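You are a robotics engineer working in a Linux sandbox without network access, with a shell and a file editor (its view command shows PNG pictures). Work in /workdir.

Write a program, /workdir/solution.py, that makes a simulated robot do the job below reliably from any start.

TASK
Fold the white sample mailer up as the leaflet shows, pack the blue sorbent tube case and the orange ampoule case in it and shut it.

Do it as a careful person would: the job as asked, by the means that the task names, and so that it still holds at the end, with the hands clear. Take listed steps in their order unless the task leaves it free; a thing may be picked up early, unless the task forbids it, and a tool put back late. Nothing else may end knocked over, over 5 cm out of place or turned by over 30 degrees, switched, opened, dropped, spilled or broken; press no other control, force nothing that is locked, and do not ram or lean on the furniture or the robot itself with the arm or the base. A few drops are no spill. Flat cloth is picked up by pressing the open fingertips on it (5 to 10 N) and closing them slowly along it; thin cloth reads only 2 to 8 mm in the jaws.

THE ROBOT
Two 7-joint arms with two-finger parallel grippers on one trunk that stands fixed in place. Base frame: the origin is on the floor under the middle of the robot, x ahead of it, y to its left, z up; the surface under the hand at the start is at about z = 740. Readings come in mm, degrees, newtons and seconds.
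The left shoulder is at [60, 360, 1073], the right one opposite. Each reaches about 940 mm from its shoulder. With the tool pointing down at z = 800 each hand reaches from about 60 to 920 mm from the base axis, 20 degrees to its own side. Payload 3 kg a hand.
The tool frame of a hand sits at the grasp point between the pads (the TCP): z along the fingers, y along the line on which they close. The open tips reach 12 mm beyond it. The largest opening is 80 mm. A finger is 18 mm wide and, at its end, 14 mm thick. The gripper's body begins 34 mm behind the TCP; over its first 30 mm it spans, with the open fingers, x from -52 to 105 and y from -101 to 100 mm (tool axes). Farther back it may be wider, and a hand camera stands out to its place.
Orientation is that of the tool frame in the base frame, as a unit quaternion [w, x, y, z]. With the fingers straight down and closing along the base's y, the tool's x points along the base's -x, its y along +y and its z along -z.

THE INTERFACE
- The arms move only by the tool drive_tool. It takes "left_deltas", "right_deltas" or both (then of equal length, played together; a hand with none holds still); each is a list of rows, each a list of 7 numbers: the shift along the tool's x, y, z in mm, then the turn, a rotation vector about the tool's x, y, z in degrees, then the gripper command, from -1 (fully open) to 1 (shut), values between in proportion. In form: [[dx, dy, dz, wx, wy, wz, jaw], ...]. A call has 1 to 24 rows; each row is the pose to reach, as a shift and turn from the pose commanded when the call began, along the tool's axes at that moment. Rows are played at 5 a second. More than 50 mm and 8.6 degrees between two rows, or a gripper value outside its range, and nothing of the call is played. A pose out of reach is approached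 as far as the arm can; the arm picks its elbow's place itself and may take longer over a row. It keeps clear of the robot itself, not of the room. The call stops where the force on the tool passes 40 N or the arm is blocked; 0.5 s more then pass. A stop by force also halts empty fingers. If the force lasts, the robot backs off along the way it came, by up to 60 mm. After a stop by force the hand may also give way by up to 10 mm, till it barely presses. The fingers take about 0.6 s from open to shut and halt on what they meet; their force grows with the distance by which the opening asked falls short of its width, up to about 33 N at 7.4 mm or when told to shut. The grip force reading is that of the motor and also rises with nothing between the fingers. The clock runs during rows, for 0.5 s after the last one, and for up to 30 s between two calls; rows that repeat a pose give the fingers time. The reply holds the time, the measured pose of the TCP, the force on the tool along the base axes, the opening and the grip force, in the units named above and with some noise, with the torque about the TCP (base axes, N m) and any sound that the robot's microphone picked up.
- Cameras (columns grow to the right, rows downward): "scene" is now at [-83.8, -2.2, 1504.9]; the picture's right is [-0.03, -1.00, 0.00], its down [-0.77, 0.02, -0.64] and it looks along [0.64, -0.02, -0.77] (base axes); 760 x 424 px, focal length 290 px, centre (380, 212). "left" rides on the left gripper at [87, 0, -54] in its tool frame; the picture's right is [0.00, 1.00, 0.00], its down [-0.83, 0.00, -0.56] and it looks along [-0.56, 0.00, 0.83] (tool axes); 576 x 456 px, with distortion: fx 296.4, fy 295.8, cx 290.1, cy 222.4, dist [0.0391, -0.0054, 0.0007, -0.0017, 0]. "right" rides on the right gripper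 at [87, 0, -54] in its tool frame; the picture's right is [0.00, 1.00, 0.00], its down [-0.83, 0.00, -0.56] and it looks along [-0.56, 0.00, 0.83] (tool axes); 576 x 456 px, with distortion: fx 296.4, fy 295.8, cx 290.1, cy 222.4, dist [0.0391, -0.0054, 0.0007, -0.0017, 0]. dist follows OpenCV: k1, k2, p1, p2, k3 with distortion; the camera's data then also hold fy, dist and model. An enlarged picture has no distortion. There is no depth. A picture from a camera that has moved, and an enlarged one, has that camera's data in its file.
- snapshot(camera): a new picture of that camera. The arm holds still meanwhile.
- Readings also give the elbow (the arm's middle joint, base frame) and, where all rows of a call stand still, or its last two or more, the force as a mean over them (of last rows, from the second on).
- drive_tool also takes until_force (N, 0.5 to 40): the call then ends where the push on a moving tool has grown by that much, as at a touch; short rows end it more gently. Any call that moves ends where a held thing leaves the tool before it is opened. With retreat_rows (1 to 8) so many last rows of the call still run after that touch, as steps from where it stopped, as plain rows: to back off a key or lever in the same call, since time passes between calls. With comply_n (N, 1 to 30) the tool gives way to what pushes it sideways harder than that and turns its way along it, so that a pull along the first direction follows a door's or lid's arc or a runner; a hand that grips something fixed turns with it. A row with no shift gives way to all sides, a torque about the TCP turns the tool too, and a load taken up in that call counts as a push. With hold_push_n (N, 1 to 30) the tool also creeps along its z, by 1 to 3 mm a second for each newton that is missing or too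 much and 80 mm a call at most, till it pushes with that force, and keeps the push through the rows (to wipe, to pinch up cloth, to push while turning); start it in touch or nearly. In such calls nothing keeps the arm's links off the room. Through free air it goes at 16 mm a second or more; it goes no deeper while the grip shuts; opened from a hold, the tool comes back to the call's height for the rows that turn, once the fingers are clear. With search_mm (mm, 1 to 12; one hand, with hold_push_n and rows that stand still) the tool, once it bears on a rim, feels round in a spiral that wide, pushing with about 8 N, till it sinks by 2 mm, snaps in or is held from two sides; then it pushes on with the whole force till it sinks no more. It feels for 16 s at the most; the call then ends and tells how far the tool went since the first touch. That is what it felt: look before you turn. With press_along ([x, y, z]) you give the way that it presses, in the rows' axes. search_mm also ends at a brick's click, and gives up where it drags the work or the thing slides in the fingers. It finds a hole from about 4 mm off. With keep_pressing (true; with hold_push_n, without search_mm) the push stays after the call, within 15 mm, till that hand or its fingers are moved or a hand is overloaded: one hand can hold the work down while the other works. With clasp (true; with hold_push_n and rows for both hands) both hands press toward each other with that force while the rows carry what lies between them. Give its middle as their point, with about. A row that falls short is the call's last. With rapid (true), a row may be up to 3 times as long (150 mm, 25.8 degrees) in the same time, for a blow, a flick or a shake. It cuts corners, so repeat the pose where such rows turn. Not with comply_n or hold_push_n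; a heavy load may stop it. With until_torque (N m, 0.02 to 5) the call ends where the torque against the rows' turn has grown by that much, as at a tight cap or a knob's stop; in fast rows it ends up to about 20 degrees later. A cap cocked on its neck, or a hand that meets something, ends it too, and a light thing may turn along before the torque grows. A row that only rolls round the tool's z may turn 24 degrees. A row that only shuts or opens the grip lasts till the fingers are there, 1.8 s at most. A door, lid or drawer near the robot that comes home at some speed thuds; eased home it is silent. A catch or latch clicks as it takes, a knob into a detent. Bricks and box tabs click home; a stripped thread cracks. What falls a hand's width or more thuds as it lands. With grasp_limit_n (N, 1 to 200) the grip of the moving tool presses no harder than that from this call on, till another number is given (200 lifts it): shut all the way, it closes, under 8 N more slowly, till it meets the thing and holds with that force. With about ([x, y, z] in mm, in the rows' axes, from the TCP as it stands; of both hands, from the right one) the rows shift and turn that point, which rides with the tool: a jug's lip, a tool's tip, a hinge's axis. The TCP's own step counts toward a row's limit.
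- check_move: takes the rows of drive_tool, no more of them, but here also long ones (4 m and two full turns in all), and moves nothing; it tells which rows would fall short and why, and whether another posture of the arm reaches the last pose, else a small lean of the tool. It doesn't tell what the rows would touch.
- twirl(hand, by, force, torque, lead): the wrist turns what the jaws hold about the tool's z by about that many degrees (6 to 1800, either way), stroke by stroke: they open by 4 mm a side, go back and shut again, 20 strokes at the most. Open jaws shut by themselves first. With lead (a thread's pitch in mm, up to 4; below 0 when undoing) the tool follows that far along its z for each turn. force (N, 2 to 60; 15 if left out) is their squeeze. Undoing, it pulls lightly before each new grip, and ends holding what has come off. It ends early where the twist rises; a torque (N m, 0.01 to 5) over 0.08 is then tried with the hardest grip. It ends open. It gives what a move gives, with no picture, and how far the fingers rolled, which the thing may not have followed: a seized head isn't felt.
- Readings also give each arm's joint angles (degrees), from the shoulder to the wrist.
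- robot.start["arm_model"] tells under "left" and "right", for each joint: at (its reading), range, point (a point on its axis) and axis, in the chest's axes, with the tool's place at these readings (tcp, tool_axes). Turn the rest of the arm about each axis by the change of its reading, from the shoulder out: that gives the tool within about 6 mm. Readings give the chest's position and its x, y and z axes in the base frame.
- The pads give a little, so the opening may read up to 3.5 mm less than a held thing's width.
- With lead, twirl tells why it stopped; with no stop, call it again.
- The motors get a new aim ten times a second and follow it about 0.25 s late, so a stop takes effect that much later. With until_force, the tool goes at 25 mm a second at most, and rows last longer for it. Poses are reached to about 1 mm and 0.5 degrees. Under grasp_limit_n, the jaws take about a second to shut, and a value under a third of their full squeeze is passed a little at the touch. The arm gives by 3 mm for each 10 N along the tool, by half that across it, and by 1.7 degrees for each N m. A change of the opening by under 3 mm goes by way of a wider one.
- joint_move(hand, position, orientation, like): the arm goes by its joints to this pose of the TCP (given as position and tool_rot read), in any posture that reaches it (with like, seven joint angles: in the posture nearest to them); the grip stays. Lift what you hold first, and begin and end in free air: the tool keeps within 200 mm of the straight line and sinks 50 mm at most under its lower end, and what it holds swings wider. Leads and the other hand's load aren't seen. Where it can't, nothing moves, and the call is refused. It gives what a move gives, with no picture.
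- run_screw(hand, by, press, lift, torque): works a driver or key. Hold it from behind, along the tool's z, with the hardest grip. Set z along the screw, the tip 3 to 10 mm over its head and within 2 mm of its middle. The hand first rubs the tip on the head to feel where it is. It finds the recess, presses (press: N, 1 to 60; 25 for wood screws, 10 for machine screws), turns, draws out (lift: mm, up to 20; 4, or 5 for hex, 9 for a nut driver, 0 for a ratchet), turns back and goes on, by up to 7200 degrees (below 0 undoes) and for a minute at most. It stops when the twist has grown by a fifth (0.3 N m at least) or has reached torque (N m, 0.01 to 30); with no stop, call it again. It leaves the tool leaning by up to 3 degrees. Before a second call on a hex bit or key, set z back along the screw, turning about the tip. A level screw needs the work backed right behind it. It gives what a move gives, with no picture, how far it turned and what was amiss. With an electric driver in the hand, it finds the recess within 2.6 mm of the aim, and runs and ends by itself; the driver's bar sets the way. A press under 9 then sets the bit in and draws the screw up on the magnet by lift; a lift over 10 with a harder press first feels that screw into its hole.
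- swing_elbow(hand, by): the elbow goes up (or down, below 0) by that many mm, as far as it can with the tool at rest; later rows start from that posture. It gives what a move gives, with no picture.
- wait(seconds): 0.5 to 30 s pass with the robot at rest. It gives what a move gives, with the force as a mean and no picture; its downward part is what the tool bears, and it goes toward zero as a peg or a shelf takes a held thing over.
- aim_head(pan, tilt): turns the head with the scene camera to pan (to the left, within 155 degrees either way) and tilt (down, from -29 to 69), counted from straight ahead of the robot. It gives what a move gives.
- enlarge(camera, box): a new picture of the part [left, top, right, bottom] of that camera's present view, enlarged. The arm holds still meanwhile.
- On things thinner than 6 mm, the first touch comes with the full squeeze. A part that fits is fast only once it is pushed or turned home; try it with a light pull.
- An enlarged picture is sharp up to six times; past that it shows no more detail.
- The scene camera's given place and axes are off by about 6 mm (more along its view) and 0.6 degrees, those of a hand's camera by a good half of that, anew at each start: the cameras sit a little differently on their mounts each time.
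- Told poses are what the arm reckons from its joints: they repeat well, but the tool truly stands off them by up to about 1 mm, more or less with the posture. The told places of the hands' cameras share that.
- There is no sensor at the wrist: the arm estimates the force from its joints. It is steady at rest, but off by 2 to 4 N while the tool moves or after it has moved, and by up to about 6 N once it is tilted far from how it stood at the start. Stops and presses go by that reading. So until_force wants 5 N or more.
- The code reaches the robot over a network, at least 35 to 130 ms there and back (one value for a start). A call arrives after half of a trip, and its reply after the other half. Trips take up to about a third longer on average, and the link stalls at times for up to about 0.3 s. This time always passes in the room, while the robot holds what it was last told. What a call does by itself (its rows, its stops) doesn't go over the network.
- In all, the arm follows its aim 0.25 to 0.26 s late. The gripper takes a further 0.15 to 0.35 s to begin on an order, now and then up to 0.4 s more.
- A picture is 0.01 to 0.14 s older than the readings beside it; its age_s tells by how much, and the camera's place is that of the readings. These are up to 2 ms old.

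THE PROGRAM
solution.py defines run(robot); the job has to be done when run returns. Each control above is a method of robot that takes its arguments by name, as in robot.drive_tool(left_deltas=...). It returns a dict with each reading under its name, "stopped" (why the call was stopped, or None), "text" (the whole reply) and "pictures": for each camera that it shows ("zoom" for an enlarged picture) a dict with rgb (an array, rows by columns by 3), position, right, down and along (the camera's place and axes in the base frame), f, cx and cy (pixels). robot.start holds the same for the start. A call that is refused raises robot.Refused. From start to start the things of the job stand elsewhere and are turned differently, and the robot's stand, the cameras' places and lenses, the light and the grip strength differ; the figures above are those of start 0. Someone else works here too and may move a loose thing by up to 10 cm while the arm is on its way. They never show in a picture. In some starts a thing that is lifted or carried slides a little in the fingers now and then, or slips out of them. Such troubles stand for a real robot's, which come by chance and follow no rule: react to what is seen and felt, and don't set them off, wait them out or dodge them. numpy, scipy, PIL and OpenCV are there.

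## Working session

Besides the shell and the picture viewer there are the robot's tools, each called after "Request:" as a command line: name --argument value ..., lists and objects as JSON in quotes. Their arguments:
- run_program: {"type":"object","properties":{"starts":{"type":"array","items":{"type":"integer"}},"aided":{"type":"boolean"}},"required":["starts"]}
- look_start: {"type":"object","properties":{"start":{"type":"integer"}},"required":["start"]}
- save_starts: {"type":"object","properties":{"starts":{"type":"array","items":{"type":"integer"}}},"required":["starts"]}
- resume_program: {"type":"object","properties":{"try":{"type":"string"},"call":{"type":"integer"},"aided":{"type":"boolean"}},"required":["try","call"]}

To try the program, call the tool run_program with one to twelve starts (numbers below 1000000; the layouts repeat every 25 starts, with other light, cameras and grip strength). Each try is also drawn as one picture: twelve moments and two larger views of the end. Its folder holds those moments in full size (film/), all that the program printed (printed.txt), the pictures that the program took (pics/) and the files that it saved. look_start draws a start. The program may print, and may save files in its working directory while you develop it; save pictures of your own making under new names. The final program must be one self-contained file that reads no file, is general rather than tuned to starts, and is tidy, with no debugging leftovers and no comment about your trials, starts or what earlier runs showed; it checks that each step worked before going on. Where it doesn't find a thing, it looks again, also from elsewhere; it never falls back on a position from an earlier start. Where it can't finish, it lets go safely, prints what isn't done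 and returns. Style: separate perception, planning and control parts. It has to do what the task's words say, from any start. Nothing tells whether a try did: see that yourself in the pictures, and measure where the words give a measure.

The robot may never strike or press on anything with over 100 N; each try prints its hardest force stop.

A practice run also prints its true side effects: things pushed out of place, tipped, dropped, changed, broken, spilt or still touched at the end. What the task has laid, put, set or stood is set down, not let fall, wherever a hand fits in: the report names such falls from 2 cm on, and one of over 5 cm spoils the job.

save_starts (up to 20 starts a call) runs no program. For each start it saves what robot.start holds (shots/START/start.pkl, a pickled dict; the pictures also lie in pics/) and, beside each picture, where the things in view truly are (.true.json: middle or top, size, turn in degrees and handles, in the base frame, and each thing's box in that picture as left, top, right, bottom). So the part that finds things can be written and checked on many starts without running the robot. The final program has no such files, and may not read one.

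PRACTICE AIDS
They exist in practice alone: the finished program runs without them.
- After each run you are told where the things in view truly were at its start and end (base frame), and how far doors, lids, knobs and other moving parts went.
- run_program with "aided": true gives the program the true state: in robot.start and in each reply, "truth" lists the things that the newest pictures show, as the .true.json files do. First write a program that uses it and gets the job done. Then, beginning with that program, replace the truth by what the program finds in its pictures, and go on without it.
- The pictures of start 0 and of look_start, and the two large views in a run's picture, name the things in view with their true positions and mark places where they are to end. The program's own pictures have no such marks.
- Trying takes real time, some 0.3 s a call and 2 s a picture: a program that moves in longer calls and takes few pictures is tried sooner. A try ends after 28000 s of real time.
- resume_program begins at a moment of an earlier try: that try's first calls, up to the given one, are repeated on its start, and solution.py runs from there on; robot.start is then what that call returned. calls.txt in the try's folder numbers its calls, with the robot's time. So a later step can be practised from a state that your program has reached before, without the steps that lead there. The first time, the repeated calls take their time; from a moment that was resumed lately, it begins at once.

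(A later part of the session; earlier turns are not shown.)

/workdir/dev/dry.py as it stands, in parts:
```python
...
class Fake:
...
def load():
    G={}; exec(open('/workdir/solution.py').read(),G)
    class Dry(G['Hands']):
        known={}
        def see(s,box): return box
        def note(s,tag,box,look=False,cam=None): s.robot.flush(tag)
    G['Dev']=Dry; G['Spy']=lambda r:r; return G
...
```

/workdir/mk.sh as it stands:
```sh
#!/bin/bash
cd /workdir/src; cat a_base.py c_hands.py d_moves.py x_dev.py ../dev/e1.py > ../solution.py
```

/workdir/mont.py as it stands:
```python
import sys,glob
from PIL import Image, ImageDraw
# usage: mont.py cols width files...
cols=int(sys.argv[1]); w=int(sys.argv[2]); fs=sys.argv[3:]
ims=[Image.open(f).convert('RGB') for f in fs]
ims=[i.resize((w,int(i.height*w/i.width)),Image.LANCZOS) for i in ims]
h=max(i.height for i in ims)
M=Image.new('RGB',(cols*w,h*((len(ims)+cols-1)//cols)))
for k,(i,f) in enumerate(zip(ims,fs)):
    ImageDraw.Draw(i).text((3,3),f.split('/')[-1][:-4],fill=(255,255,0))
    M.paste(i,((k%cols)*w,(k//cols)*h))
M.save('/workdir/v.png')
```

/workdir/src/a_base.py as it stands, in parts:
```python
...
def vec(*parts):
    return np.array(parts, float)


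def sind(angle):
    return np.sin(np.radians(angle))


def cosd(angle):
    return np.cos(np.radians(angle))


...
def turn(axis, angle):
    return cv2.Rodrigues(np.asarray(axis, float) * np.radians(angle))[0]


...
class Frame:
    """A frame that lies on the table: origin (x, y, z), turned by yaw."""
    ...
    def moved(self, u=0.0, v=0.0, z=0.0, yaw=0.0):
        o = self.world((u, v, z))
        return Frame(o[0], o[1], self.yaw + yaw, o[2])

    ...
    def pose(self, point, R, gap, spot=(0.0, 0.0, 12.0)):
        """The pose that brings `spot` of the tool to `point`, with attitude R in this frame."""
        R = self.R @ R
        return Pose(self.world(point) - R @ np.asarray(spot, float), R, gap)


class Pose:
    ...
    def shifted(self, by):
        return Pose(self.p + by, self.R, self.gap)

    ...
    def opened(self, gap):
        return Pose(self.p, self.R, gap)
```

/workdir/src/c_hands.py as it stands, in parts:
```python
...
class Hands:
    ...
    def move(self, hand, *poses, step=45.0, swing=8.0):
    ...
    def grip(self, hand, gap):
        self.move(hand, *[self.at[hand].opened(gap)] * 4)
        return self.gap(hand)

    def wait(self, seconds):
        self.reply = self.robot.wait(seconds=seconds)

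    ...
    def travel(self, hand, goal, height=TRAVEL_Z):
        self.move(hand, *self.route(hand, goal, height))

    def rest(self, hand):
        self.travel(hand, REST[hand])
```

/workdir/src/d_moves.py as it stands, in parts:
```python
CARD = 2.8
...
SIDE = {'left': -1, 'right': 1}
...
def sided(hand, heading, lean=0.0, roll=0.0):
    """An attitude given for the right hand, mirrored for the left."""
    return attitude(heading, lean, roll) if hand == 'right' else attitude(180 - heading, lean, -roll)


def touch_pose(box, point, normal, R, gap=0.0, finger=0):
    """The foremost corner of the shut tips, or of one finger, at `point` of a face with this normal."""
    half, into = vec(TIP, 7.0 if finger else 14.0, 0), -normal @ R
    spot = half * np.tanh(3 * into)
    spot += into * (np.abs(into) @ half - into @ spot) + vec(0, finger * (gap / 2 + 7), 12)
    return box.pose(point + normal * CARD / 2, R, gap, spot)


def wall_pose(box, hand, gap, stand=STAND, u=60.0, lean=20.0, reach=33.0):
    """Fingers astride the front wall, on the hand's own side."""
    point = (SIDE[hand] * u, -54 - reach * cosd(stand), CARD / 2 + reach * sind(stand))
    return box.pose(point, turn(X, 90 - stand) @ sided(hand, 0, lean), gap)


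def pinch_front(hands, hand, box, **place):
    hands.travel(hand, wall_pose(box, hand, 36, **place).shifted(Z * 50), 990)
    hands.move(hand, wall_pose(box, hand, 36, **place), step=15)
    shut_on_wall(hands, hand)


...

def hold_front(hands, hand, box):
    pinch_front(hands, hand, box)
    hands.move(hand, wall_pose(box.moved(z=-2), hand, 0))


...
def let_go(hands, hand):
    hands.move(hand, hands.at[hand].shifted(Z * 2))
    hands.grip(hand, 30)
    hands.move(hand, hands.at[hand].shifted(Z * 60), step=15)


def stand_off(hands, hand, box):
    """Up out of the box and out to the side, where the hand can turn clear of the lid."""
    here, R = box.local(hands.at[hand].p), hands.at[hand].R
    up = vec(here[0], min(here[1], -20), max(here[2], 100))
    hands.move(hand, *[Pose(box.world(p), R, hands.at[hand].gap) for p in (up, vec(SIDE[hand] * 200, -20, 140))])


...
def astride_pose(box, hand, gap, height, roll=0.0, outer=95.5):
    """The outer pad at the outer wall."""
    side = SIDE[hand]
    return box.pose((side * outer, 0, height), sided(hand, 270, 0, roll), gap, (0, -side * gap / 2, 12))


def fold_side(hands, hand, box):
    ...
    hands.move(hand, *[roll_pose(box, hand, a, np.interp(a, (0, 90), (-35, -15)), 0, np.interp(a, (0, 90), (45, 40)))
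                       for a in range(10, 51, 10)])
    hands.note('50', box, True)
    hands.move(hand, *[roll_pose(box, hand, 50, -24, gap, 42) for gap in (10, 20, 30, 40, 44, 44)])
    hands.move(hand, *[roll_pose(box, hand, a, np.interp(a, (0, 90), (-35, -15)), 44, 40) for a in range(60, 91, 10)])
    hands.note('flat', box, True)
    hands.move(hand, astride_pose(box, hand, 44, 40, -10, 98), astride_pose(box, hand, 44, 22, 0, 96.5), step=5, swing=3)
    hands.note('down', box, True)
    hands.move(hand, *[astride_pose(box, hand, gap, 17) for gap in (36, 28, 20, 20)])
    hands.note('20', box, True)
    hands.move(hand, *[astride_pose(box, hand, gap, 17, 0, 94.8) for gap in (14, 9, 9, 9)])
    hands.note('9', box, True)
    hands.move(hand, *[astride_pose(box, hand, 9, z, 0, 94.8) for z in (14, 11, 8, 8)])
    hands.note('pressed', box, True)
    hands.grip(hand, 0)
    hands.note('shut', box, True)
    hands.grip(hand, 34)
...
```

View /workdir/runs/038_start0/film.png

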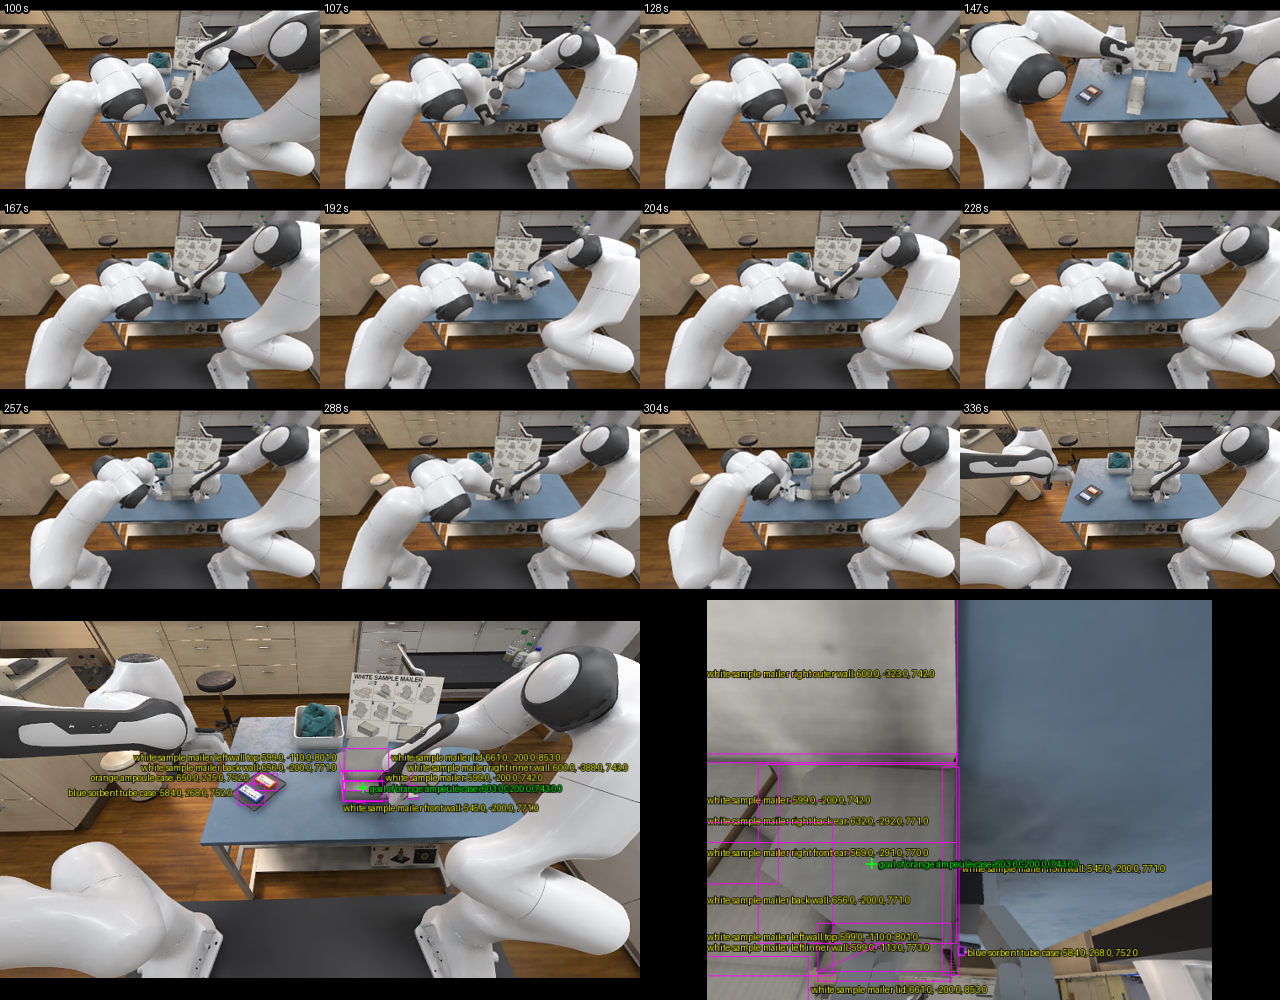

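```bash
cd /workdir && grep -n '>' runs/038_start0/printed.txt | head -30; grep -i -c click runs/038_start0/printed.txt; python3 - <<'E'
import pickle
L=pickle.load(open('runs/038_start0/log.pkl','rb'))
for r in L[-9:]:
    print(r['n'],[k for k in r if not k.startswith(('left','right'))], r.get('sound'))
print(L[-6]['text'])
E
python3 mont.py 2 640 runs/038_start0/pics/204_zoom.png runs/038_start0/pics/206_zoom.png runs/038_start0/pics/209_zoom.png runs/038_start0/pics/198_zoom.png; cat runs/038_start0/calls.txt | tail -32
```

```text
0
104 ['stopped', 'text', 't', 'chest position', 'chest axes', 'head pan, tilt', 'n'] None
106 ['stopped', 'text', 't', 'chest position', 'chest axes', 'head pan, tilt', 'n'] None
108 ['stopped', 'text', 't', 'chest position', 'chest axes', 'head pan, tilt', 'n'] None
110 ['stopped', 'text', 't', 'chest position', 'chest axes', 'head pan, tilt', 'n'] None
112 ['stopped', 'text', 't', 'chest position', 'chest axes', 'head pan, tilt', 'n'] None
114 ['stopped', 'text', 't', 'chest position', 'chest axes', 'head pan, tilt', 'n'] None
116 ['stopped', 'text', 't', 'chest position', 'chest axes', 'head pan, tilt', 'n'] None
118 ['stopped', 'text', 't', 'chest position', 'chest axes', 'head pan, tilt', 'n'] None
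119 ['stopped', 'text', 't', 'chest position', 'chest axes', 'head pan, tilt', 'n'] None
t: 323.7
left_position: [600.5, -110.2, 770.0]
left_tool_rot: [0.004, -0.001, 1.0, 0.001]
left_force: [-3.4, 4.7, 20.6]
left_ft_torque: [-0.02, 0.06, 0.32]
left_finger_gap: 10.2
left_grip_force: 6.5
left_joint angles: [56.9, 55.6, -19.9, 82.3, 22.5, 45.7, 29.4]
left_elbow: [250.0, 119.8, 1187.0]
right_position: [543.6, -265.0, 784.6]
right_tool_rot: [-0.132, 0.699, -0.693, -0.113]
right_force: [1.3, -0.9, 2.3]
right_ft_torque: [0.46, 0.22, 0.29]
right_finger_gap: 2.8
right_grip_force: 33.1
right_joint angles: [-33.8, 31.2, 38.1, 139.3, 5.5, 13.9, -95.9]
right_elbow: [271.0, -438.9, 1310.1]
left joints allow a turn about the tool's z of: [270.0, -100.0]
chest position: [-0.4, 0.2, 1072.9]
chest axes: [[1.0, 0.0, 0.0005], [0.0, 1.0, -0.0002], [-0.0005, 0.0002, 1.0]]
head pan, tilt: [-1.5, 50.5]
143 302.3 s drive_tool
144 302.4 s enlarge
145 303.6 s drive_tool
146 303.7 s enlarge
147 306.1 s drive_tool
148 306.2 s enlarge
149 309.4 s drive_tool
150 309.5 s enlarge
151 311.1 s drive_tool
152 311.2 s enlarge
153 312.8 s drive_tool
154 312.9 s enlarge
155 314.7 s drive_tool
156 316.1 s drive_tool
157 316.2 s enlarge
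158 319.2 s drive_tool
159 319.3 s enlarge
160 320.7 s drive_tool
161 320.8 s enlarge
162 322.2 s drive_tool
163 322.3 s enlarge
164 323.7 s drive_tool
165 323.8 s enlarge
166 325.6 s drive_tool
167 325.6 s enlarge
168 328.4 s drive_tool
169 328.5 s enlarge
170 330.1 s drive_tool
171 330.2 s enlarge
172 332.4 s drive_tool
173 336.3 s drive_tool
174 336.4 s enlarge
```

View /workdir/v.png

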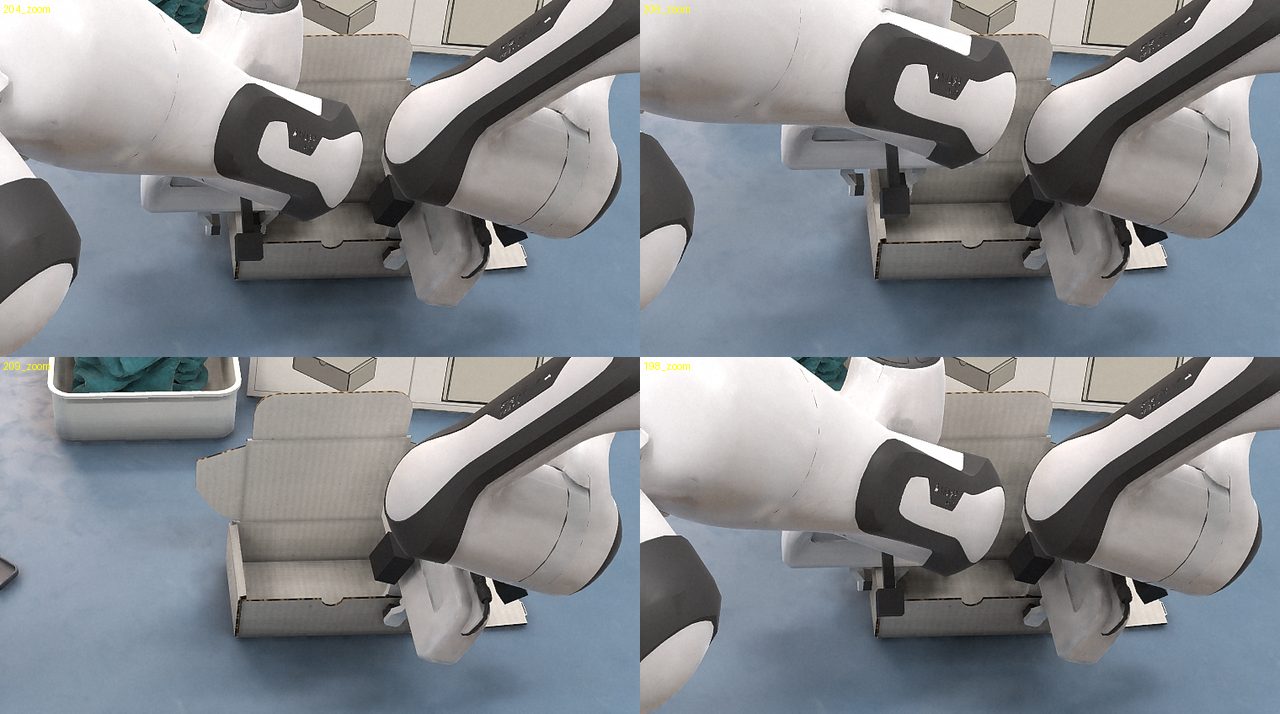

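```bash
cd /workdir && cat > dev/e1.py <<'E'
def job(H):
    H.B=S=Frame(600,-200,-90)
    H.at['right']=wall_pose(S.moved(z=-2),'right',0)
    H.at['left']=astride_pose(S,'left',9,8,0,94.8).opened(34)
    H.note('start',S,True)
    p=H.at['left']
    H.move('left',p.shifted(Z*14),p.shifted(Z*14))
    H.note('up',S,True)
    for z in (8,5,2,0,-3):
        H.move('left',p.shifted(Z*z),p.shifted(Z*z))
        H.note(z,S,True)
    H.move('left',p.shifted(Z*20),p.shifted(Z*20))
    H.note('up',S,True)
E
./mk.sh
```

```text
(no output)
```

Request:
resume_program --try "038_start0" --call 168 --aided true

```text
start 0: the program ran to its end; ended at 336 s after 16 calls; force stops 0; side effects: sample mailer front is still touched; picture: runs/039_start0/film.png
truly, at the start (base frame, mm): white sample mailer middle [546.0, -134.0, 741.0], turned -93.0 degrees; blue sorbent tube case middle [584.0, 268.0, 752.0], turned 52.0 degrees; white sample mailer inside top [550.0, -134.0, 743.0], turned -93.0 degrees; orange ampoule case middle [650.0, 215.0, 752.0], turned 52.0 degrees; grey post tray middle [617.0, 242.0, 744.0], turned 52.0 degrees; white sample mailer right back ear middle [621.0, -252.0, 741.0], turned to 0.0 degrees (shut 90.0, open 0.0); white sample mailer right outer wall middle [538.0, -257.0, 741.0], turned to -0.0 degrees (shut 90.0, open 0.0); white sample mailer right wall top middle [536.0, -290.0, 741.0], turned to 0.0 degrees (shut 90.0, open 0.0); white sample mailer right lid wing middle [705.0, -247.0, 741.0], turned to 0.0 degrees (shut 90.0, open 0.0); white sample mailer right inner wall middle [534.0, -322.0, 741.0], turned to 0.0 degrees (shut 90.0, open 0.0); white sample mailer back wall middle [629.0, -139.0, 741.0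], turned to -0.0 degrees (shut 90.0, open 0.0); white sample mailer left inner wall middle [557.0, 54.0, 741.0], turned to 0.0 degrees (shut 90.0, open 0.0); white sample mailer right front ear middle [457.0, -242.0, 741.0], turned to -0.0 degrees (shut 90.0, open 0.0); white sample mailer lid middle [711.0, -144.0, 741.0], turned to -0.0 degrees (shut 90.0, open 0.0); white sample mailer left wall top middle [555.0, 22.0, 741.0], turned to 0.0 degrees (shut 90.0, open 0.0); white sample mailer front wall middle [462.0, -129.0, 741.0], turned to 0.0 degrees (shut 90.0, open 0.0)
truly, at the end (base frame, mm): white sample mailer middle [600.0, -200.0, 742.0], turned -90.0 degrees; blue sorbent tube case middle [584.0, 268.0, 752.0], turned 52.0 degrees; white sample mailer inside top [604.0, -199.0, 743.0], turned -90.0 degrees; white sample mailer left inner wall middle [599.0, -113.0, 772.0], turned to 91.0 degrees (shut 90.0, open 0.0); white sample mailer left outer wall middle [599.0, -106.0, 771.0], turned to 89.5 degrees (shut 90.0, open 0.0); white sample mailer left wall top middle [599.0, -109.0, 801.0], turned to 88.3 degrees (shut 90.0, open 0.0); white sample mailer left back ear middle [632.0, -109.0, 771.0], turned to 89.4 degrees (shut 90.0, open 0.0); white sample mailer left front ear middle [568.0, -109.0, 770.0], turned to 89.4 degrees (shut 90.0, open 0.0); white sample mailer right front ear middle [569.0, -291.0, 770.0], turned to 86.7 degrees (shut 90.0, open 0.0); white sample mailer front wall middle [545.0, -200.0, 771.0], turned to 88.2 degrees (shut 90.0, open 0.0); white sample mailer right outer wall middle [600.0, -323.0, 742.0], turned to 0.6 degrees (shut 90.0, open 0.0); white sample mailer right back ear middle [632.0, -291.0, 771.0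], turned to 84.7 degrees (shut 90.0, open 0.0); white sample mailer left lid wing middle [661.0, -96.0, 853.0], turned to -0.3 degrees (shut 90.0, open 0.0); white sample mailer back wall middle [656.0, -199.0, 771.0], turned to 85.8 degrees (shut 90.0, open 0.0); white sample mailer right wall top middle [600.0, -355.0, 742.0], turned to 1.0 degrees (shut 90.0, open 0.0); white sample mailer lid middle [662.0, -199.0, 853.0], turned to 0.1 degrees (shut 90.0, open 0.0)
truly, parts that move: white sample mailer right back ear turns from 90 (shut) to 0 (open) degrees: 0 at the start, -30 to 147.7 on the way, 84.7 at the end; white sample mailer right outer wall turns from 90 (shut) to 0 (open) degrees: -0 at the start, -0.4 to 3.5 on the way, 0.6 at the end; white sample mailer right wall top turns from 90 (shut) to 0 (open) degrees: 0 at the start, -0.6 to 1 on the way, 1 at the end; white sample mailer right lid wing turns from 90 (shut) to 0 (open) degrees: 0 at the start, -0.3 to 0.1 on the way, -0.3 at the end; white sample mailer right inner wall turns from 90 (shut) to 0 (open) degrees: 0 at the start, 0 to 0.8 on the way, 0.6 at the end; white sample mailer back wall turns from 90 (shut) to 0 (open) degrees: -0 at the start, -0 to 148.6 on the way, 85.8 at the end; white sample mailer left inner wall turns from 90 (shut) to 0 (open) degrees: 0 at the start, 0 to 109.5 on the way, 91 at the end; white sample mailer right front ear turns from 90 (shut) to 0 (open) degrees: -0 at the start, -0.9 to 150 on the way, 86.7 at the end
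[0] start t=0 l:e[-0.2  0.3  9.5] F[0.1 1.7 0.4] g34.1 r:e[ 0.6 -0.6  0.9] F[1.  0.7 1.7] g2.8
      box [-0.4 -0.2] 0.0 z1 tilt0 F=88 B=86 lfe=90 rfe=87 lbe=90 rbe=85 lo=90 lt=76 li=104 rt=1 ?T,rw
[3] up t=330 l:e[ 0.4 -0.6  0. ] F[ 0.2  0.2 -1.4] g34.1 r:e[ 0.7 -0.6  1. ] F[-1.3  1.1  0.3] g2.8
      box [-0.4 -0.2] 0.0 z1 tilt0 F=88 B=86 lfe=90 rfe=87 lbe=90 rbe=85 lo=90 lt=76 li=103 rt=1 ?T,rw
   > 5 heard: click, click
[5] 8 t=331 l:e[ 0.9 -0.5  0.7] F[0.2 2.1 3.9] g34.1 r:e[ 0.7 -0.6  0.9] F[-0.5 -0.2  4.2] g2.8
      box [-0.4 -0.2] 0.0 z0 tilt0 F=88 B=86 lfe=90 rfe=87 lbe=89 rbe=85 lo=90 lt=80 li=99 rt=1 ?T,rw
[7] 5 t=332 l:e[ 1.2 -0.4  3.6] F[-0.4 -0.1  8.9] g34.1 r:e[ 0.7 -0.7  0.9] F[-1.5  1.9 -1.5] g2.8
      box [-0.4 -0.2] 0.0 z0 tilt0 F=88 B=86 lfe=90 rfe=87 lbe=90 rbe=85 lo=90 lt=80 li=99 rt=1 ?T,rw
[9] 2 t=333 l:e[ 2.1 -0.5  6. ] F[-2.2 -3.7 13.6] g34.1 r:e[ 0.7 -0.7  0.9] F[-1.1  2.1  1.4] g2.8
      box [-0.2 -0.2] 0.0 z0 tilt0 F=88 B=86 lfe=90 rfe=87 lbe=90 rbe=85 lo=90 lt=84 li=95 rt=1 ?T,rw
[11] 0 t=334 l:e[ 2.3 -0.5  7.5] F[-2.2 -3.4 15.5] g34.1 r:e[ 0.7 -0.7  0.9] F[-0.5  0.5  4.7] g2.8
      box [-0.2 -0.2] 0.0 z0 tilt0 F=88 B=86 lfe=90 rfe=87 lbe=90 rbe=85 lo=90 lt=88 li=92 rt=1 ?T,rw
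[13] -3 t=335 l:e[ 2.7 -0.2 10.5] F[-4.1 -8.1 22.5] g34.1 r:e[ 0.7 -0.8  0.9] F[-0.9  5.7 -0.4] g2.8
      box [-0.2  0. ] 0.0 z0 tilt0 F=88 B=86 lfe=90 rfe=87 lbe=90 rbe=85 lo=90 lt=89 li=91 rt=1 ?T,rw
[15] up t=336 l:e[ 0.5 -0.4 -0.7] F[ 0.   1.  -1.5] g34.1 r:e[ 0.6 -0.9  0.9] F[-1.4  1.   2.4] g2.8
      box [-0.6 -0.2] 0.0 z1 tilt0 F=88 B=86 lfe=89 rfe=87 lbe=89 rbe=85 lo=90 lt=88 li=91 rt=1 ?T,rw
```

```bash
cd /workdir && tail -4 runs/039_start0/calls.txt && cat dev/dry.py && cat dev/dry_from.py && cat dev/geo.py
```

```text
181 335.1 s drive_tool
182 335.2 s enlarge
183 336.2 s drive_tool
184 336.3 s enlarge
import sys; sys.path.insert(0,'/workdir/dev')
import geo, numpy as np
from scipy.spatial.transform import Rotation as Rot
class Fake:
    class Refused(Exception): pass
    def __init__(s,start=None,verbose=True):
        S=start or geo.S0; s.q={h:np.array(S[h+'_joint angles'],float) for h in('left','right')}
        s.P={h:(np.array(S[h+'_position'],float),geo.q2R(S[h+'_tool_rot']),80.) for h in s.q}
        s.t=0; s.calls=0; s.row=0; s.start=s.reply(); s.worst={}; s.B=None; s.ang=None; s.skip=(); s.obst=[]
    def reply(s):
        r={'t':s.t,'stopped':None,'text':''}
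        for h,(p,R,g) in s.P.items():
            r.update({h+'_position':list(p),h+'_tool_rot':geo.R2q(R),h+'_finger_gap':max(g,2.),h+'_force':[0,0,0],h+'_joint angles':list(s.q[h])})
        return r
    def rec(s,k,v,info=''):
        if k not in s.worst or v<s.worst[k][0]: s.worst[k]=(v,f'{info} #{s.calls}.{s.row}')
    def wait(s,seconds): s.t+=seconds; return s.reply()
    def drive_tool(s,**kw):
        D={h:kw[h+'_deltas'] for h in s.q if h+'_deltas' in kw}; P0=dict(s.P); n=len(next(iter(D.values()))); assert n<=24
        s.calls+=1
        for i in range(n):
            s.row=i
            for h,d in D.items():
                d=np.array(d[i]); p0,R0,_=P0[h]; p=p0+R0@d[:3]; R=R0@Rot.from_rotvec(d[3:6],degrees=True).as_matrix()
                assert np.linalg.norm(p-s.P[h][0])<=50.01 and np.degrees(Rot.from_matrix(s.P[h][1].T@R).magnitude())<=8.61,'row too long'
                s.P[h]=(p,R,40*(1-d[6])); a=geo.ARM[h]
                q,e,_=a.ik(p,R,s.q[h],it=9)
                if e>1: q,e,_=a.ik(p,R,q,it=30)
                s.q[h]=q; m=np.minimum(q-a.lim[:,0],a.lim[:,1]-q); m[3]=min(m[3],q[3]-24)
                s.rec(h[0]+':joint',m.min() if e<1 else -e,f'q{m.argmin()+1} {np.round(q).astype(int)}')
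            s.check(D)
        s.t+=n*.2+.7; return s.reply()
    def check(s,D):
        near=np.linalg.norm(s.P['left'][0]-s.P['right'][0])<330
        o=geo.check(s.P if near else {h:s.P[h] for h in D},s.B,None,s.q if near else None)
        if not near:
            S={h:geo.arm_spheres(geo.ARM[h],q) for h,q in s.q.items()}; a,b=S['left'],S['right']
            o['arms']=((np.linalg.norm(a[:,None,:3]-b[None,:,:3],axis=2)-a[:,3:]-b[:,3]).min(),'')
        for k,v in o.items(): s.rec(k,v[0],v[1])
        if s.ang is not None:
            for h in D:
                if s.P[h][0][2]>1005: continue
                S=geo.arm_spheres(geo.ARM[h],s.q[h])
                for n,(Rr,t) in geo.panels(s.ang).items():
                    if n in('T','L','lw','rw'): s.rec(h[0]+':armcard',(np.linalg.norm(((geo.PP[n][::4]@Rr.T+t)@s.B.R.T+s.B.o)[:,None]-S[None,:,:3],axis=2)-S[:,3]).min(),n)
                    if n in s.skip: continue
                    d,k,_=geo.sdf((geo.PP[n]@Rr.T+t)@s.B.R.T+s.B.o,*s.P[h],'upper'); s.rec(h[0]+':card',d-1.4,k+'-'+n)
    def flush(s,tag):
        lim={'joint':12,'table':5,'armtable':15,'card':4,'hands':15,'arms':-20,'armcard':15}
        t=' '.join(f'{k}={v[0]:.0f}({v[1]})' for k,v in s.worst.items() if v[0]<lim[k.split(':')[-1]])
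        if t: print(f'{tag} #{s.calls} t={s.t:.0f}',t)
        s.worst={}
def load():
    G={}; exec(open('/workdir/solution.py').read(),G)
    class Dry(G['Hands']):
        known={}
        def see(s,box): return box
        def note(s,tag,box,look=False,cam=None): s.robot.flush(tag)
    G['Dev']=Dry; G['Spy']=lambda r:r; return G
if __name__=='__main__':
    G=load(); r=Fake(); G['job'](G['Dev'](r)); r.flush('end'); print(r.t)
from dry import *
import pickle,sys
L=pickle.load(open(f'/workdir/runs/{sys.argv[1]}/log.pkl','rb')); r0=[r for r in L if r['n']<=int(sys.argv[2])][-1]
G=load(); r=Fake(r0); G['job'](G['Dev'](r)); r.flush('end'); print(r.t)
import sys,warnings; sys.path.insert(0,'/workdir/dev'); warnings.simplefilter('ignore')
from arm import *
from PIL import Image,ImageDraw
def mirror(o,su=1,sv=1): return [(u*su,v*sv) for u,v in o]
def rect(u0,u1,v0,v1): return [(u0,v0),(u1,v0),(u1,v1),(u0,v1)]
EAR=[(90,110.5),(115,109),(139.5,95),(139.5,61),(135.5,57),(90,57)]
PAN={'base':(None,(0,0),(1,0),rect(-93.2,93.2,-54,54)),
 'F':('base',(0,-54),(0,-1),rect(-90,90,-112.5,-54)),'B':('base',(0,54),(0,1),rect(-90,90,54,113)),
 'L':('B',(0,113),(0,1),rect(-82.3,82.3,113,217.7)),'T':('L',(0,217.7),(0,1),[(-77.5,217.7),(77.5,217.7),(77.5,250),(71,263),(56,269.5),(-56,269.5),(-71,263),(-77.5,250)])}
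for s,n in((-1,'l'),(1,'r')):
    PAN[n+'fe']=('F',(90*s,0),(s,0),mirror(EAR,s,-1)); PAN[n+'be']=('B',(90*s,0),(s,0),mirror(EAR,s))
    PAN[n+'o']=('base',(93.2*s,0),(s,0),mirror(rect(93.2,152.3,-55.5,55.5),s)); PAN[n+'t']=(n+'o',(152.3*s,0),(s,0),mirror(rect(152.3,159.2,-51.7,51.7),s))
    PAN[n+'i']=(n+'t',(159.2*s,0),(s,0),mirror([(159.2,-51.7),(216,-48.5),(219,-39),(219,39),(216,48.5),(159.2,51.7)],s))
    PAN[n+'w']=('L',(82.3*s,0),(s,0),mirror([(82.3,115),(100,122),(118,137),(132,159),(132,193),(82.3,210)],s))
def panels(ang):
    T={}
    for n,(par,h,d,o) in PAN.items():
        R,t=T[par] if par else (np.eye(3),np.zeros(3))
        r=rot(np.cross(A(*d,0),Z),ang.get(n,0)); h=A(*h,1.4); T[n]=(R@r,t+R@(h-r@h))
    return T
def grid_in(o,d=5):
    o=np.array(o,np.float32); u,v=np.meshgrid(np.arange(o[:,0].min(),o[:,0].max(),d),np.arange(o[:,1].min(),o[:,1].max(),d))
    P=[p for p in np.c_[u.ravel(),v.ravel()] if cv2.pointPolygonTest(o,(float(p[0]),float(p[1])),False)>0]
    for a,b in zip(o,np.roll(o,-1,0)): P+=list(np.linspace(a,b,int(np.linalg.norm(b-a)/3)+2))
    P=np.array(P); return np.c_[P,np.full(len(P),1.4)]
PP={n:grid_in(v[3]) for n,v in PAN.items()}
def hand_boxes(g):
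    B={'body':(-20,20,-102,102,46,112),'top':(-32,32,-45,45,85,125),'block':(-52,-20,-17,17,56,95),'cam':(76,112,-14,14,61,94),'stalk':(20,85,-7,7,80,112),'l7':(-44,44,-44,44,115,170),'knob':(-22,22,-100,100,112,160)}
    for s,n in((1,'+'),(-1,'-')):
        for k,(w,x,h0,h1) in enumerate(((14,8.9,0,14),(19,9.5,14,26),(26,10.5,26,46))):
            y=sorted((s*g/2,s*(g/2+w))); B[f'f{n}{k}']=(-x,x,*y,h0,h1)
    return {n:(A(b[0]+b[1],b[2]+b[3],24-b[4]-b[5])/2,A(b[1]-b[0],b[3]-b[2],b[5]-b[4])/2) for n,b in B.items()}
def sdf(P,p,R,g,fingers=True):
    Q=(P-p)@R; best=(1e9,None,0)
    for n,(c,e) in hand_boxes(g).items():
        if n[0]=='f' and (not fingers or (fingers=='upper' and n[2]!='2')): continue
        if n=='l7': q=np.c_[np.hypot(Q[:,0],Q[:,1])-44,np.abs(Q[:,2]-c[2])-e[2]]
        else: q=np.abs(Q-c)-e
        d=np.linalg.norm(np.maximum(q,0),axis=1)+np.minimum(q.max(1),0); i=d.argmin()
        if d[i]<best[0]: best=(d[i],n,i)
    return best
_hp={}
def hand_pts(g):
    g=round(g/4)*4
    if g not in _hp:
        P=[];N=[]
        for n,(c,e) in hand_boxes(g).items():
            if n=='l7': q=np.array([(44*cosd(a),44*sind(a),z) for a in range(0,360,15) for z in(-e[2],0,e[2])])
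            else:
                q=np.stack(np.meshgrid(*[np.linspace(-x,x,max(2,int(x/5)+1)) for x in e]),-1).reshape(-1,3); q=q[(np.abs(np.abs(q)-e)<1e-6).sum(1)>=2]
            P.append(c+q); N+=[n]*len(q)
        _hp[g]=np.vstack(P),N
    return _hp[g]
def arm_spheres(a,q):
    t,R,P,Ax=a.fk(q); z=R[:,2]; j7=t-z*207; S=[]
    for k in np.linspace(-10,40,3): S.append((*(j7-z*k),46))
    for k in np.linspace(0,1,4): S.append((*(j7+(P[5]-j7)*k),50))
    sg=1 if a.h=='left' else -1
    for k in (-20,30,80): S.append((*(P[5]+BULGE*sg*Ax[5]*k),50))
    for k in np.linspace(.25,1,6): S.append((*(P[5]+(P[3]-P[5])*k+BULGE*sg*Ax[5]*60*max(0,1-k*1.6)),58))
    return np.array(S)
BULGE=-1
def check(poses,B,ang=None,qs=None,fingers='upper'):
    """poses: {hand:(p,R,gap)} world. returns dict of clearances"""
    out={}
    W={h:(hand_pts(g)[0]@R.T+p,hand_pts(g)[1]) for h,(p,R,g) in poses.items()}
    for h,(p,R,g) in poses.items():
        P,N=W[h]; m=np.array([n[0]!='f' for n in N]); i=np.where(m,P[:,2],1e9).argmin(); out[h[0]+':table']=(P[i,2]-740,N[i])
        if ang is not None:
            best=(1e9,)
            for n,(Rr,t) in panels(ang).items():
                d,k,_=sdf((PP[n]@Rr.T+t)@B.R.T+B.o,p,R,g,fingers)
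                if d-1.4<best[0]: best=(d-1.4,k+'-'+n)
            out[h[0]+':card']=best
    if len(poses)==2:
        d1,n1,i1=sdf(W['left'][0],*poses['right']); d2,n2,i2=sdf(W['right'][0],*poses['left'])
        out['hands']=min((d1,W['left'][1][i1]+'/'+n1),(d2,n2+'/'+W['right'][1][i2]))
    if qs:
        S={h:arm_spheres(ARM[h],q) for h,q in qs.items()}
        for h in S: out[h[0]+':armtable']=((S[h][:,2]-S[h][:,3]).min()-740,'')
        if len(S)==2:
            a,b=S['left'],S['right']; d=(np.linalg.norm(a[:,None,:3]-b[None,:,:3],axis=2)-a[:,3:]-b[:,3]).min()
            for h,o in(('left','right'),('right','left')):
                d=min(d,(np.linalg.norm(S[h][:,None,:3]-W[o][0][None,::3],axis=2)-S[h][:,3:]).min())
            out['arms']=(d,'')
    return out
ARM={h:Arm(h) for h in('left','right')}
def solve(h,p,R,q=None):
    a=ARM[h]; best=None
    seeds=[q] if q is not None else [a.at+A(0,0,0,0,0,0,d) for d in(0,80,-90,-170)]
    for s in seeds:
        qq,e,P=a.ik(p,R,s,it=25 if q is not None else 50)
        m=min((qq-a.lim[:,0])[[0,1,2,4,5,6]].min(),(a.lim[:,1]-qq).min(),qq[3]-24)
        sc=m-e*10-abs(qq[2])*.1
        if best is None or sc>best[0]: best=(sc,qq,e,m)
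    return best[1:]
def report(tag,poses,B,ang=None,qs=None):
    qs=qs if qs is not None else {}; s=''
    for h,(p,R,g) in poses.items():
        qs[h],e,m=solve(h,p,R,qs.get(h)); s+=f" {h[0]}q{np.round(qs[h]).astype(int)}"+(f' ERR{e:.0f}' if e>1 else '')
    o=check(poses,B,ang,{h:qs[h] for h in poses})
    print(tag,s,'|',' '.join(f'{k}={v[0]:.0f}({v[1]})' for k,v in o.items() if v[0]<(30 if k in('hands','arms') else 12)))
    return qs
def draw(scenes,B,s=0.9):
    ims=[]
    for poses,ang in scenes:
        row=[]
        for ax in((0,1),(0,2),(1,2)):
            im=Image.new('RGB',(int(560*s),int(400*s)),'white'); D=ImageDraw.Draw(im)
            f=lambda P:[(280*s+x*s,(380-y if ax[1]==2 else 240-y)*s) for x,y in P[:,list(ax)]]
            for n,(R,t) in panels(ang).items():
                o=np.c_[np.array(PAN[n][3]),np.full(len(PAN[n][3]),1.4)]@R.T+t; D.polygon(f(o),outline='black')
            for h,(p,R,g) in poses.items():
                for n,(c,e) in hand_boxes(g).items():
                    V=np.array([(i,j,k) for i in(-1,1) for j in(-1,1) for k in(-1,1)])*e+c
                    Q=np.array(f((V@R.T+p-B.o)@B.R),np.float32); D.polygon([tuple(x) for x in cv2.convexHull(Q)[:,0]],outline='red' if h=='left' else 'blue')
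            row.append(np.array(im))
        ims.append(np.hstack(row))
    Image.fromarray(np.vstack(ims)).save('/workdir/v.png')
```

```bash
cd /workdir && python3 - <<'E'
s=open('src/d_moves.py').read()
old=s[s.index("    hands.move(hand, *[astride_pose(box, hand, gap, 17) for gap in (36, 28, 20, 20)])"):]
new='''    hands.move(hand, *[astride_pose(box, hand, gap, 18) for gap in (36, 28, 20, 20)],
               *[astride_pose(box, hand, gap, 16, 0, 94.8) for gap in (14, 9, 9)])
    hands.grip(hand, 0)
    hands.note('shut', box, True)
    hands.grip(hand, 30)
    hands.note('open', box, True)
    hands.move(hand, *[astride_pose(box, hand, 30, z, 0, 104.8) for z in (20, 17, 14, 11, 8, 8, 14, 22)])
    hands.note('pressed', box, True)
    hands.move(hand, hands.at[hand].shifted(Z * 60), step=15)
    stand_off(hands, hand, box)


BACK = 86.0
LID, TUCK = 104.7, 51.8


def fold_wing(hands, hand, box):
    side, tilt = SIDE[hand], turn(X, BACK - 90)
    R = tilt @ sided(hand, 0, 70)

    def at(angle, gap=60.0, reach=36.0):
        point = vec(side * 82.3, 54, CARD / 2) + tilt @ vec(side * reach * cosd(angle), -reach * sind(angle), 112)
        return touch_pose(box, point, tilt @ vec(side * sind(angle), cosd(angle), 0), R, gap, side)

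    def astride(gap):
        return box.pose(vec(side * 58, 54, CARD / 2) + tilt @ vec(0, -1.4, 112), R, gap)
    out = box.R @ vec(side, 0, 0)
    hands.travel(hand, at(-25).shifted(50 * out), 900)
    hands.move(hand, at(-25), *[at(a) for a in range(-10, 71, 10)], step=20)
    hands.note('wing 70', box, True)
    hands.move(hand, *[at(a) for a in range(80, 131, 10)])
    hands.note('wing 130', box, True)
    hands.move(hand, astride(50), astride(30))
    hands.grip(hand, 6)
    hands.note('wing flat', box, True)
    hands.wait(2)
    hands.grip(hand, 60)
    hands.move(hand, hands.at[hand].shifted(100 * out), step=15)
    hands.note('wing', box, True)


def lid_point(slope, reach, above=0.0):
    """A point on the lid, which stands at `slope` (0 lies open behind the box, 180 is shut)."""
    return vec(0, 54 + 59 * cosd(BACK) + reach * cosd(slope) + above * sind(slope),
               CARD / 2 + 59 * sind(BACK) + reach * sind(slope) - above * cosd(slope))


def tuck_pose(box, slope, bend, gap=0.0):
    point = lid_point(slope, LID) + vec(-35, 43 * cosd(slope + bend), 43 * sind(slope + bend))
    return box.pose(point, turn(X, slope + bend - 90) @ sided('left', 0, 5), gap)


def open_lid(hands, box):
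    hands.travel('left', tuck_pose(box, BACK, 0, 50).shifted(Z * 40), 1020)
    hands.move('left', tuck_pose(box, BACK, 0, 50), step=15)
    hands.grip('left', 0)
    hands.note('tuck held', box, True)
    for part in (range(82, 57, -4), range(54, 41, -4), range(38, 9, -4), range(6, -23, -4)):
        hands.move('left', *[tuck_pose(box, s, BACK - s) for s in part])
        hands.note(part[-1], box, True)
    hands.move('left', *[tuck_pose(box, -22, b) for b in range(112, 133, 4)])
    hands.note('bent', box, True)
    hands.wait(10)
    hands.move('left', *[tuck_pose(box, s, b) for s, b in zip(np.linspace(-22, 20, 10), np.linspace(132, 80, 10))])
    hands.grip('left', 40)
    hands.move('left', hands.at['left'].shifted(Z * 60), step=15)
    hands.note('lid open', box, True)
'''
s=s.replace(old,new)
s=s.replace('''def hold_front(hands, hand, box):
    pinch_front(hands, hand, box)
    hands.move(hand, wall_pose(box.moved(z=-2), hand, 0))''','''def hold_front(hands, hand, box, **place):
    pinch_front(hands, hand, box, **place)
    hands.move(hand, wall_pose(box.moved(z=-2), hand, 0, **place))''')
open('src/d_moves.py','w').write(s)
E
cat > dev/e1.py <<'E'
def job(H):
    H.B=S=Frame(600,-200,-90)
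    H.at['right']=wall_pose(S.moved(z=-2),'right',0)
    H.at['left']=astride_pose(S,'left',9,8,0,94.8).opened(34).shifted(Z*20)
    A=H.robot.ang=dict(F=88,B=86,rbe=87,lbe=90,rfe=87,lfe=90,lo=90,lt=90,li=90); H.robot.B=S
    H.move('left',H.at['left'].shifted(Z*60),step=15)
    hold_front(H,'left',S)
    let_go(H,'right')
    stand_off(H,'right',S)
    H.note('changed',S,True)
    H.robot.skip=('ro','rt','ri','rfe','rbe')
    fold_side(H,'right',S); A.update(ro=90,rt=90,ri=90); H.robot.skip=('rw',)
    fold_wing(H,'right',S); A['rw']=95; H.robot.skip=()
    hold_front(H,'right',S,u=38,lean=8)
    let_go(H,'left')
    stand_off(H,'left',S)
    H.note('changed',S,True); H.robot.skip=('lw',)
    fold_wing(H,'left',S); A['lw']=95; H.robot.skip=('L','T','lw','rw')
    open_lid(H,S)
    H.rest('left')
    H.note('end',S,True)
E
./mk.sh; python3 dev/dry_from.py 039_start0 15
```

```text
changed #9 t=16 l:card=-2(f+2-F #5.0) r:card=-2(f-2-F #6.0)
under #13 t=26 l:card=-1(f-2-F #12.0)
down #14 t=27 l:card=-2(f+2-F #14.2)
wing flat #32 t=64 r:card=-0(f-2-L #32.0)
changed #42 t=83 arms=-36( #38.0) r:card=-2(f-2-F #38.0) l:card=-2(f+2-F #39.0)
wing flat #47 t=94 l:card=-0(f+2-L #47.0)
tuck held #52 t=106 l:joint=-13(q4 [ 39  61   2  31   4  88 -51] #50.12)
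58 #53 t=108 l:joint=-41(q4 [ 36  65   3  35   3  80 -53] #53.6)
42 #54 t=109 l:joint=-57(q4 [ 35  67   3  35   3  79 -54] #54.3)
10 #55 t=112 l:joint=-76(q4 [ 34  70   3  35   2  75 -55] #55.7)
-22 #56 t=114 l:joint=-78(q4 [ 35  81   3  18   2  81 -55] #56.2)
bent #57 t=116 l:joint=-58(q4 [ 36  84   2  18   2  75 -54] #57.0) l:armcard=-6(T #57.5)
lid open #60 t=131 l:joint=-25(q4 [ 38  78  -1  15  -1  76 -52] #60.2) l:armcard=-6(T #58.0)
end #61 t=136 l:joint=-518(q4 [ 33  97   0   8   0 146 -41] #61.5)
135.9
```

```bash
cd /workdir && cat dev/lay.py; python3 - <<'E'
import sys; sys.path.insert(0,'dev')
from lay import *
print(L[0].keys())
for k,v in L[0].items(): print(k, v if len(str(v))<400 else str(v)[:400])
E
```

```text
import json,glob,numpy as np,pickle
L={}
for s in range(25):
    T={}
    for c in ('left','right','scene'):
        d=json.load(open(f'/workdir/shots/{s}/pics/000_{c}.true.json'))
        for v in d.values():
            if isinstance(v,list):
                for t in v: T[t['name']]=t
    L[s]=T
if __name__=='__main__':
    names=set(n for T in L.values() for n in T if not n.startswith('white sample mailer '))
    print(names)
    for s,T in L.items():
        f=lambda n:(f"({T[n]['centre'][0]:.0f},{T[n]['centre'][1]:.0f},{T[n]['yaw']:.0f})" if n in T else '-')
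        print(s,'box',f('white sample mailer'),'tray',f('grey post tray'),'blue',f('blue sorbent tube case'),'or',f('orange ampoule case'))
dict_keys(['white sample mailer', 'blue sorbent tube case', 'white sample mailer inside', 'orange ampoule case', 'grey post tray', 'white sample mailer right back ear', 'white sample mailer right outer wall', 'white sample mailer right wall top', 'white sample mailer right lid wing', 'white sample mailer right inner wall', 'white sample mailer back wall', 'white sample mailer left inner wall', 'white sample mailer right front ear', 'white sample mailer lid', 'white sample mailer left wall top', 'white sample mailer front wall'])
white sample mailer {'name': 'white sample mailer', 'centre': [546.0, -134.0, 741.0], 'size': [186.0, 108.0, 3.0], 'yaw': -93.0, 'tilt': 0, 'foot_top_z': [740.0, 743.0], 'box': [387, 200, 444, 227]}
blue sorbent tube case {'name': 'blue sorbent tube case', 'centre': [584.0, 268.0, 752.0], 'size': [112.0, 46.0, 16.0], 'yaw': 52.0, 'tilt': 0, 'foot_top_z': [744.0, 760.0], 'box': [282, 193, 314, 217]}
white sample mailer inside {'name': 'white sample mailer inside', 'top': [550.0, -134.0, 743.0], 'size': [142.0, 81.0], 'yaw': -93.0}
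orange ampoule case {'name': 'orange ampoule case', 'centre': [650.0, 215.0, 752.0], 'size': [90.0, 44.0, 16.0], 'yaw': 52.0, 'tilt': 0, 'foot_top_z': [744.0, 760.0], 'box': [302, 181, 329, 201]}
grey post tray {'name': 'grey post tray', 'centre': [617.0, 242.0, 744.0], 'size': [150.0, 190.0, 9.0], 'yaw': 52.0, 'tilt': 0, 'foot_top_z': [740.0, 749.0], 'box': [273, 176, 340, 226]}
white sample mailer right back ear {'name': 'white sample mailer right back ear', 'centre': [621.0, -252.0, 741.0], 'handles': [[616.0, -270.0, 741.0]], 'moves': 'turns', 'axis': [-1.0, 0.06, 0.0], 'pivot': [624.0, -229.0, 741.0], 'now': 0.0, 'shut_open': [90.0, 0.0], 'box': [439, 190, 454, 202]}
white sample mailer right outer wall {'name': 'white sample mailer right outer wall', 'centre': [538.0, -257.0, 741.0], 'moves': 'turns', 'axis': [-1.0, 0.06, 0.0], 'pivot': [540.0, -227.0, 741.0], 'now': -0.0, 'shut_open': [90.0, 0.0], 'box': [441, 201, 463, 227]}
white sample mailer right wall top {'name': 'white sample mailer right wall top', 'centre': [536.0, -290.0, 741.0], 'moves': 'turns', 'axis': [-1.0, 0.06, 0.0], 'pivot': [536.0, -286.0, 741.0], 'now': 0.0, 'shut_open': [90.0, 0.0], 'box': [458, 203, 464, 226]}
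white sample mailer right lid wing {'name': 'white sample mailer right lid wing', 'centre': [705.0, -247.0, 741.0], 'handles': [[715.0, -268.0, 741.0]], 'moves': 'turns', 'axis': [-1.0, 0.06, 0.0], 'pivot': [704.0, -226.0, 741.0], 'now': 0.0, 'shut_open': [90.0, 0.0], 'box': [434, 171, 448, 189]}
white sample mailer right inner wall {'name': 'white sample mailer right inner wall', 'centre': [534.0, -322.0, 741.0], 'handles': [[533.0, -343.0, 741.0]], 'moves': 'turns', 'axis': [-1.0, 0.06, 0.0], 'pivot': [536.0, -293.0, 741.0], 'now': 0.0, 'shut_open': [90.0, 0.0], 'box': [460, 203, 482, 226]}
white sample mailer back wall {'name': 'white sample mailer back wall', 'centre': [629.0, -139.0, 741.0], 'moves': 'turns', 'axis': [-0.06, -1.0, 0.0], 'pivot': [599.0, -137.0, 741.0], 'now': -0.0, 'shut_open': [90.0, 0.0], 'box': [389, 188, 440, 202]}
white sample mailer left inner wall {'name': 'white sample mailer left inner wall', 'centre': [557.0, 54.0, 741.0], 'handles': [[558.0, 75.0, 741.0]], 'moves': 'turns', 'axis': [1.0, -0.06, 0.0], 'pivot': [555.0, 25.0, 741.0], 'now': 0.0, 'shut_open': [90.0, 0.0], 'box': [350, 200, 369, 224]}
white sample mailer right front ear {'name': 'white sample mailer right front ear', 'centre': [457.0, -242.0, 741.0], 'handles': [[459.0, -261.0, 741.0]], 'moves': 'turns', 'axis': [-1.0, 0.06, 0.0], 'pivot': [456.0, -219.0, 741.0], 'now': -0.0, 'shut_open': [90.0, 0.0], 'box': [443, 227, 460, 241]}
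white sample mailer lid {'name': 'white sample mailer lid', 'centre': [711.0, -144.0, 741.0], 'moves': 'turns', 'axis': [-0.06, -1.0, 0.0], 'pivot': [658.0, -141.0, 741.0], 'now': -0.0, 'shut_open': [90.0, 0.0], 'box': [391, 169, 436, 189]}
white sample mailer left wall top {'name': 'white sample mailer left wall top', 'centre': [555.0, 22.0, 741.0], 'moves': 'turns', 'axis': [1.0, -0.06, 0.0], 'pivot': [555.0, 18.0, 741.0], 'now': 0.0, 'shut_open': [90.0, 0.0], 'box': [368, 200, 371, 224]}
white sample mailer front wall {'name': 'white sample mailer front wall', 'centre': [462.0, -129.0, 741.0], 'moves': 'turns', 'axis': [0.06, 1.0, 0.0], 'pivot': [492.0, -131.0, 741.0], 'now': 0.0, 'shut_open': [90.0, 0.0], 'box': [388, 225, 445, 241]}
```

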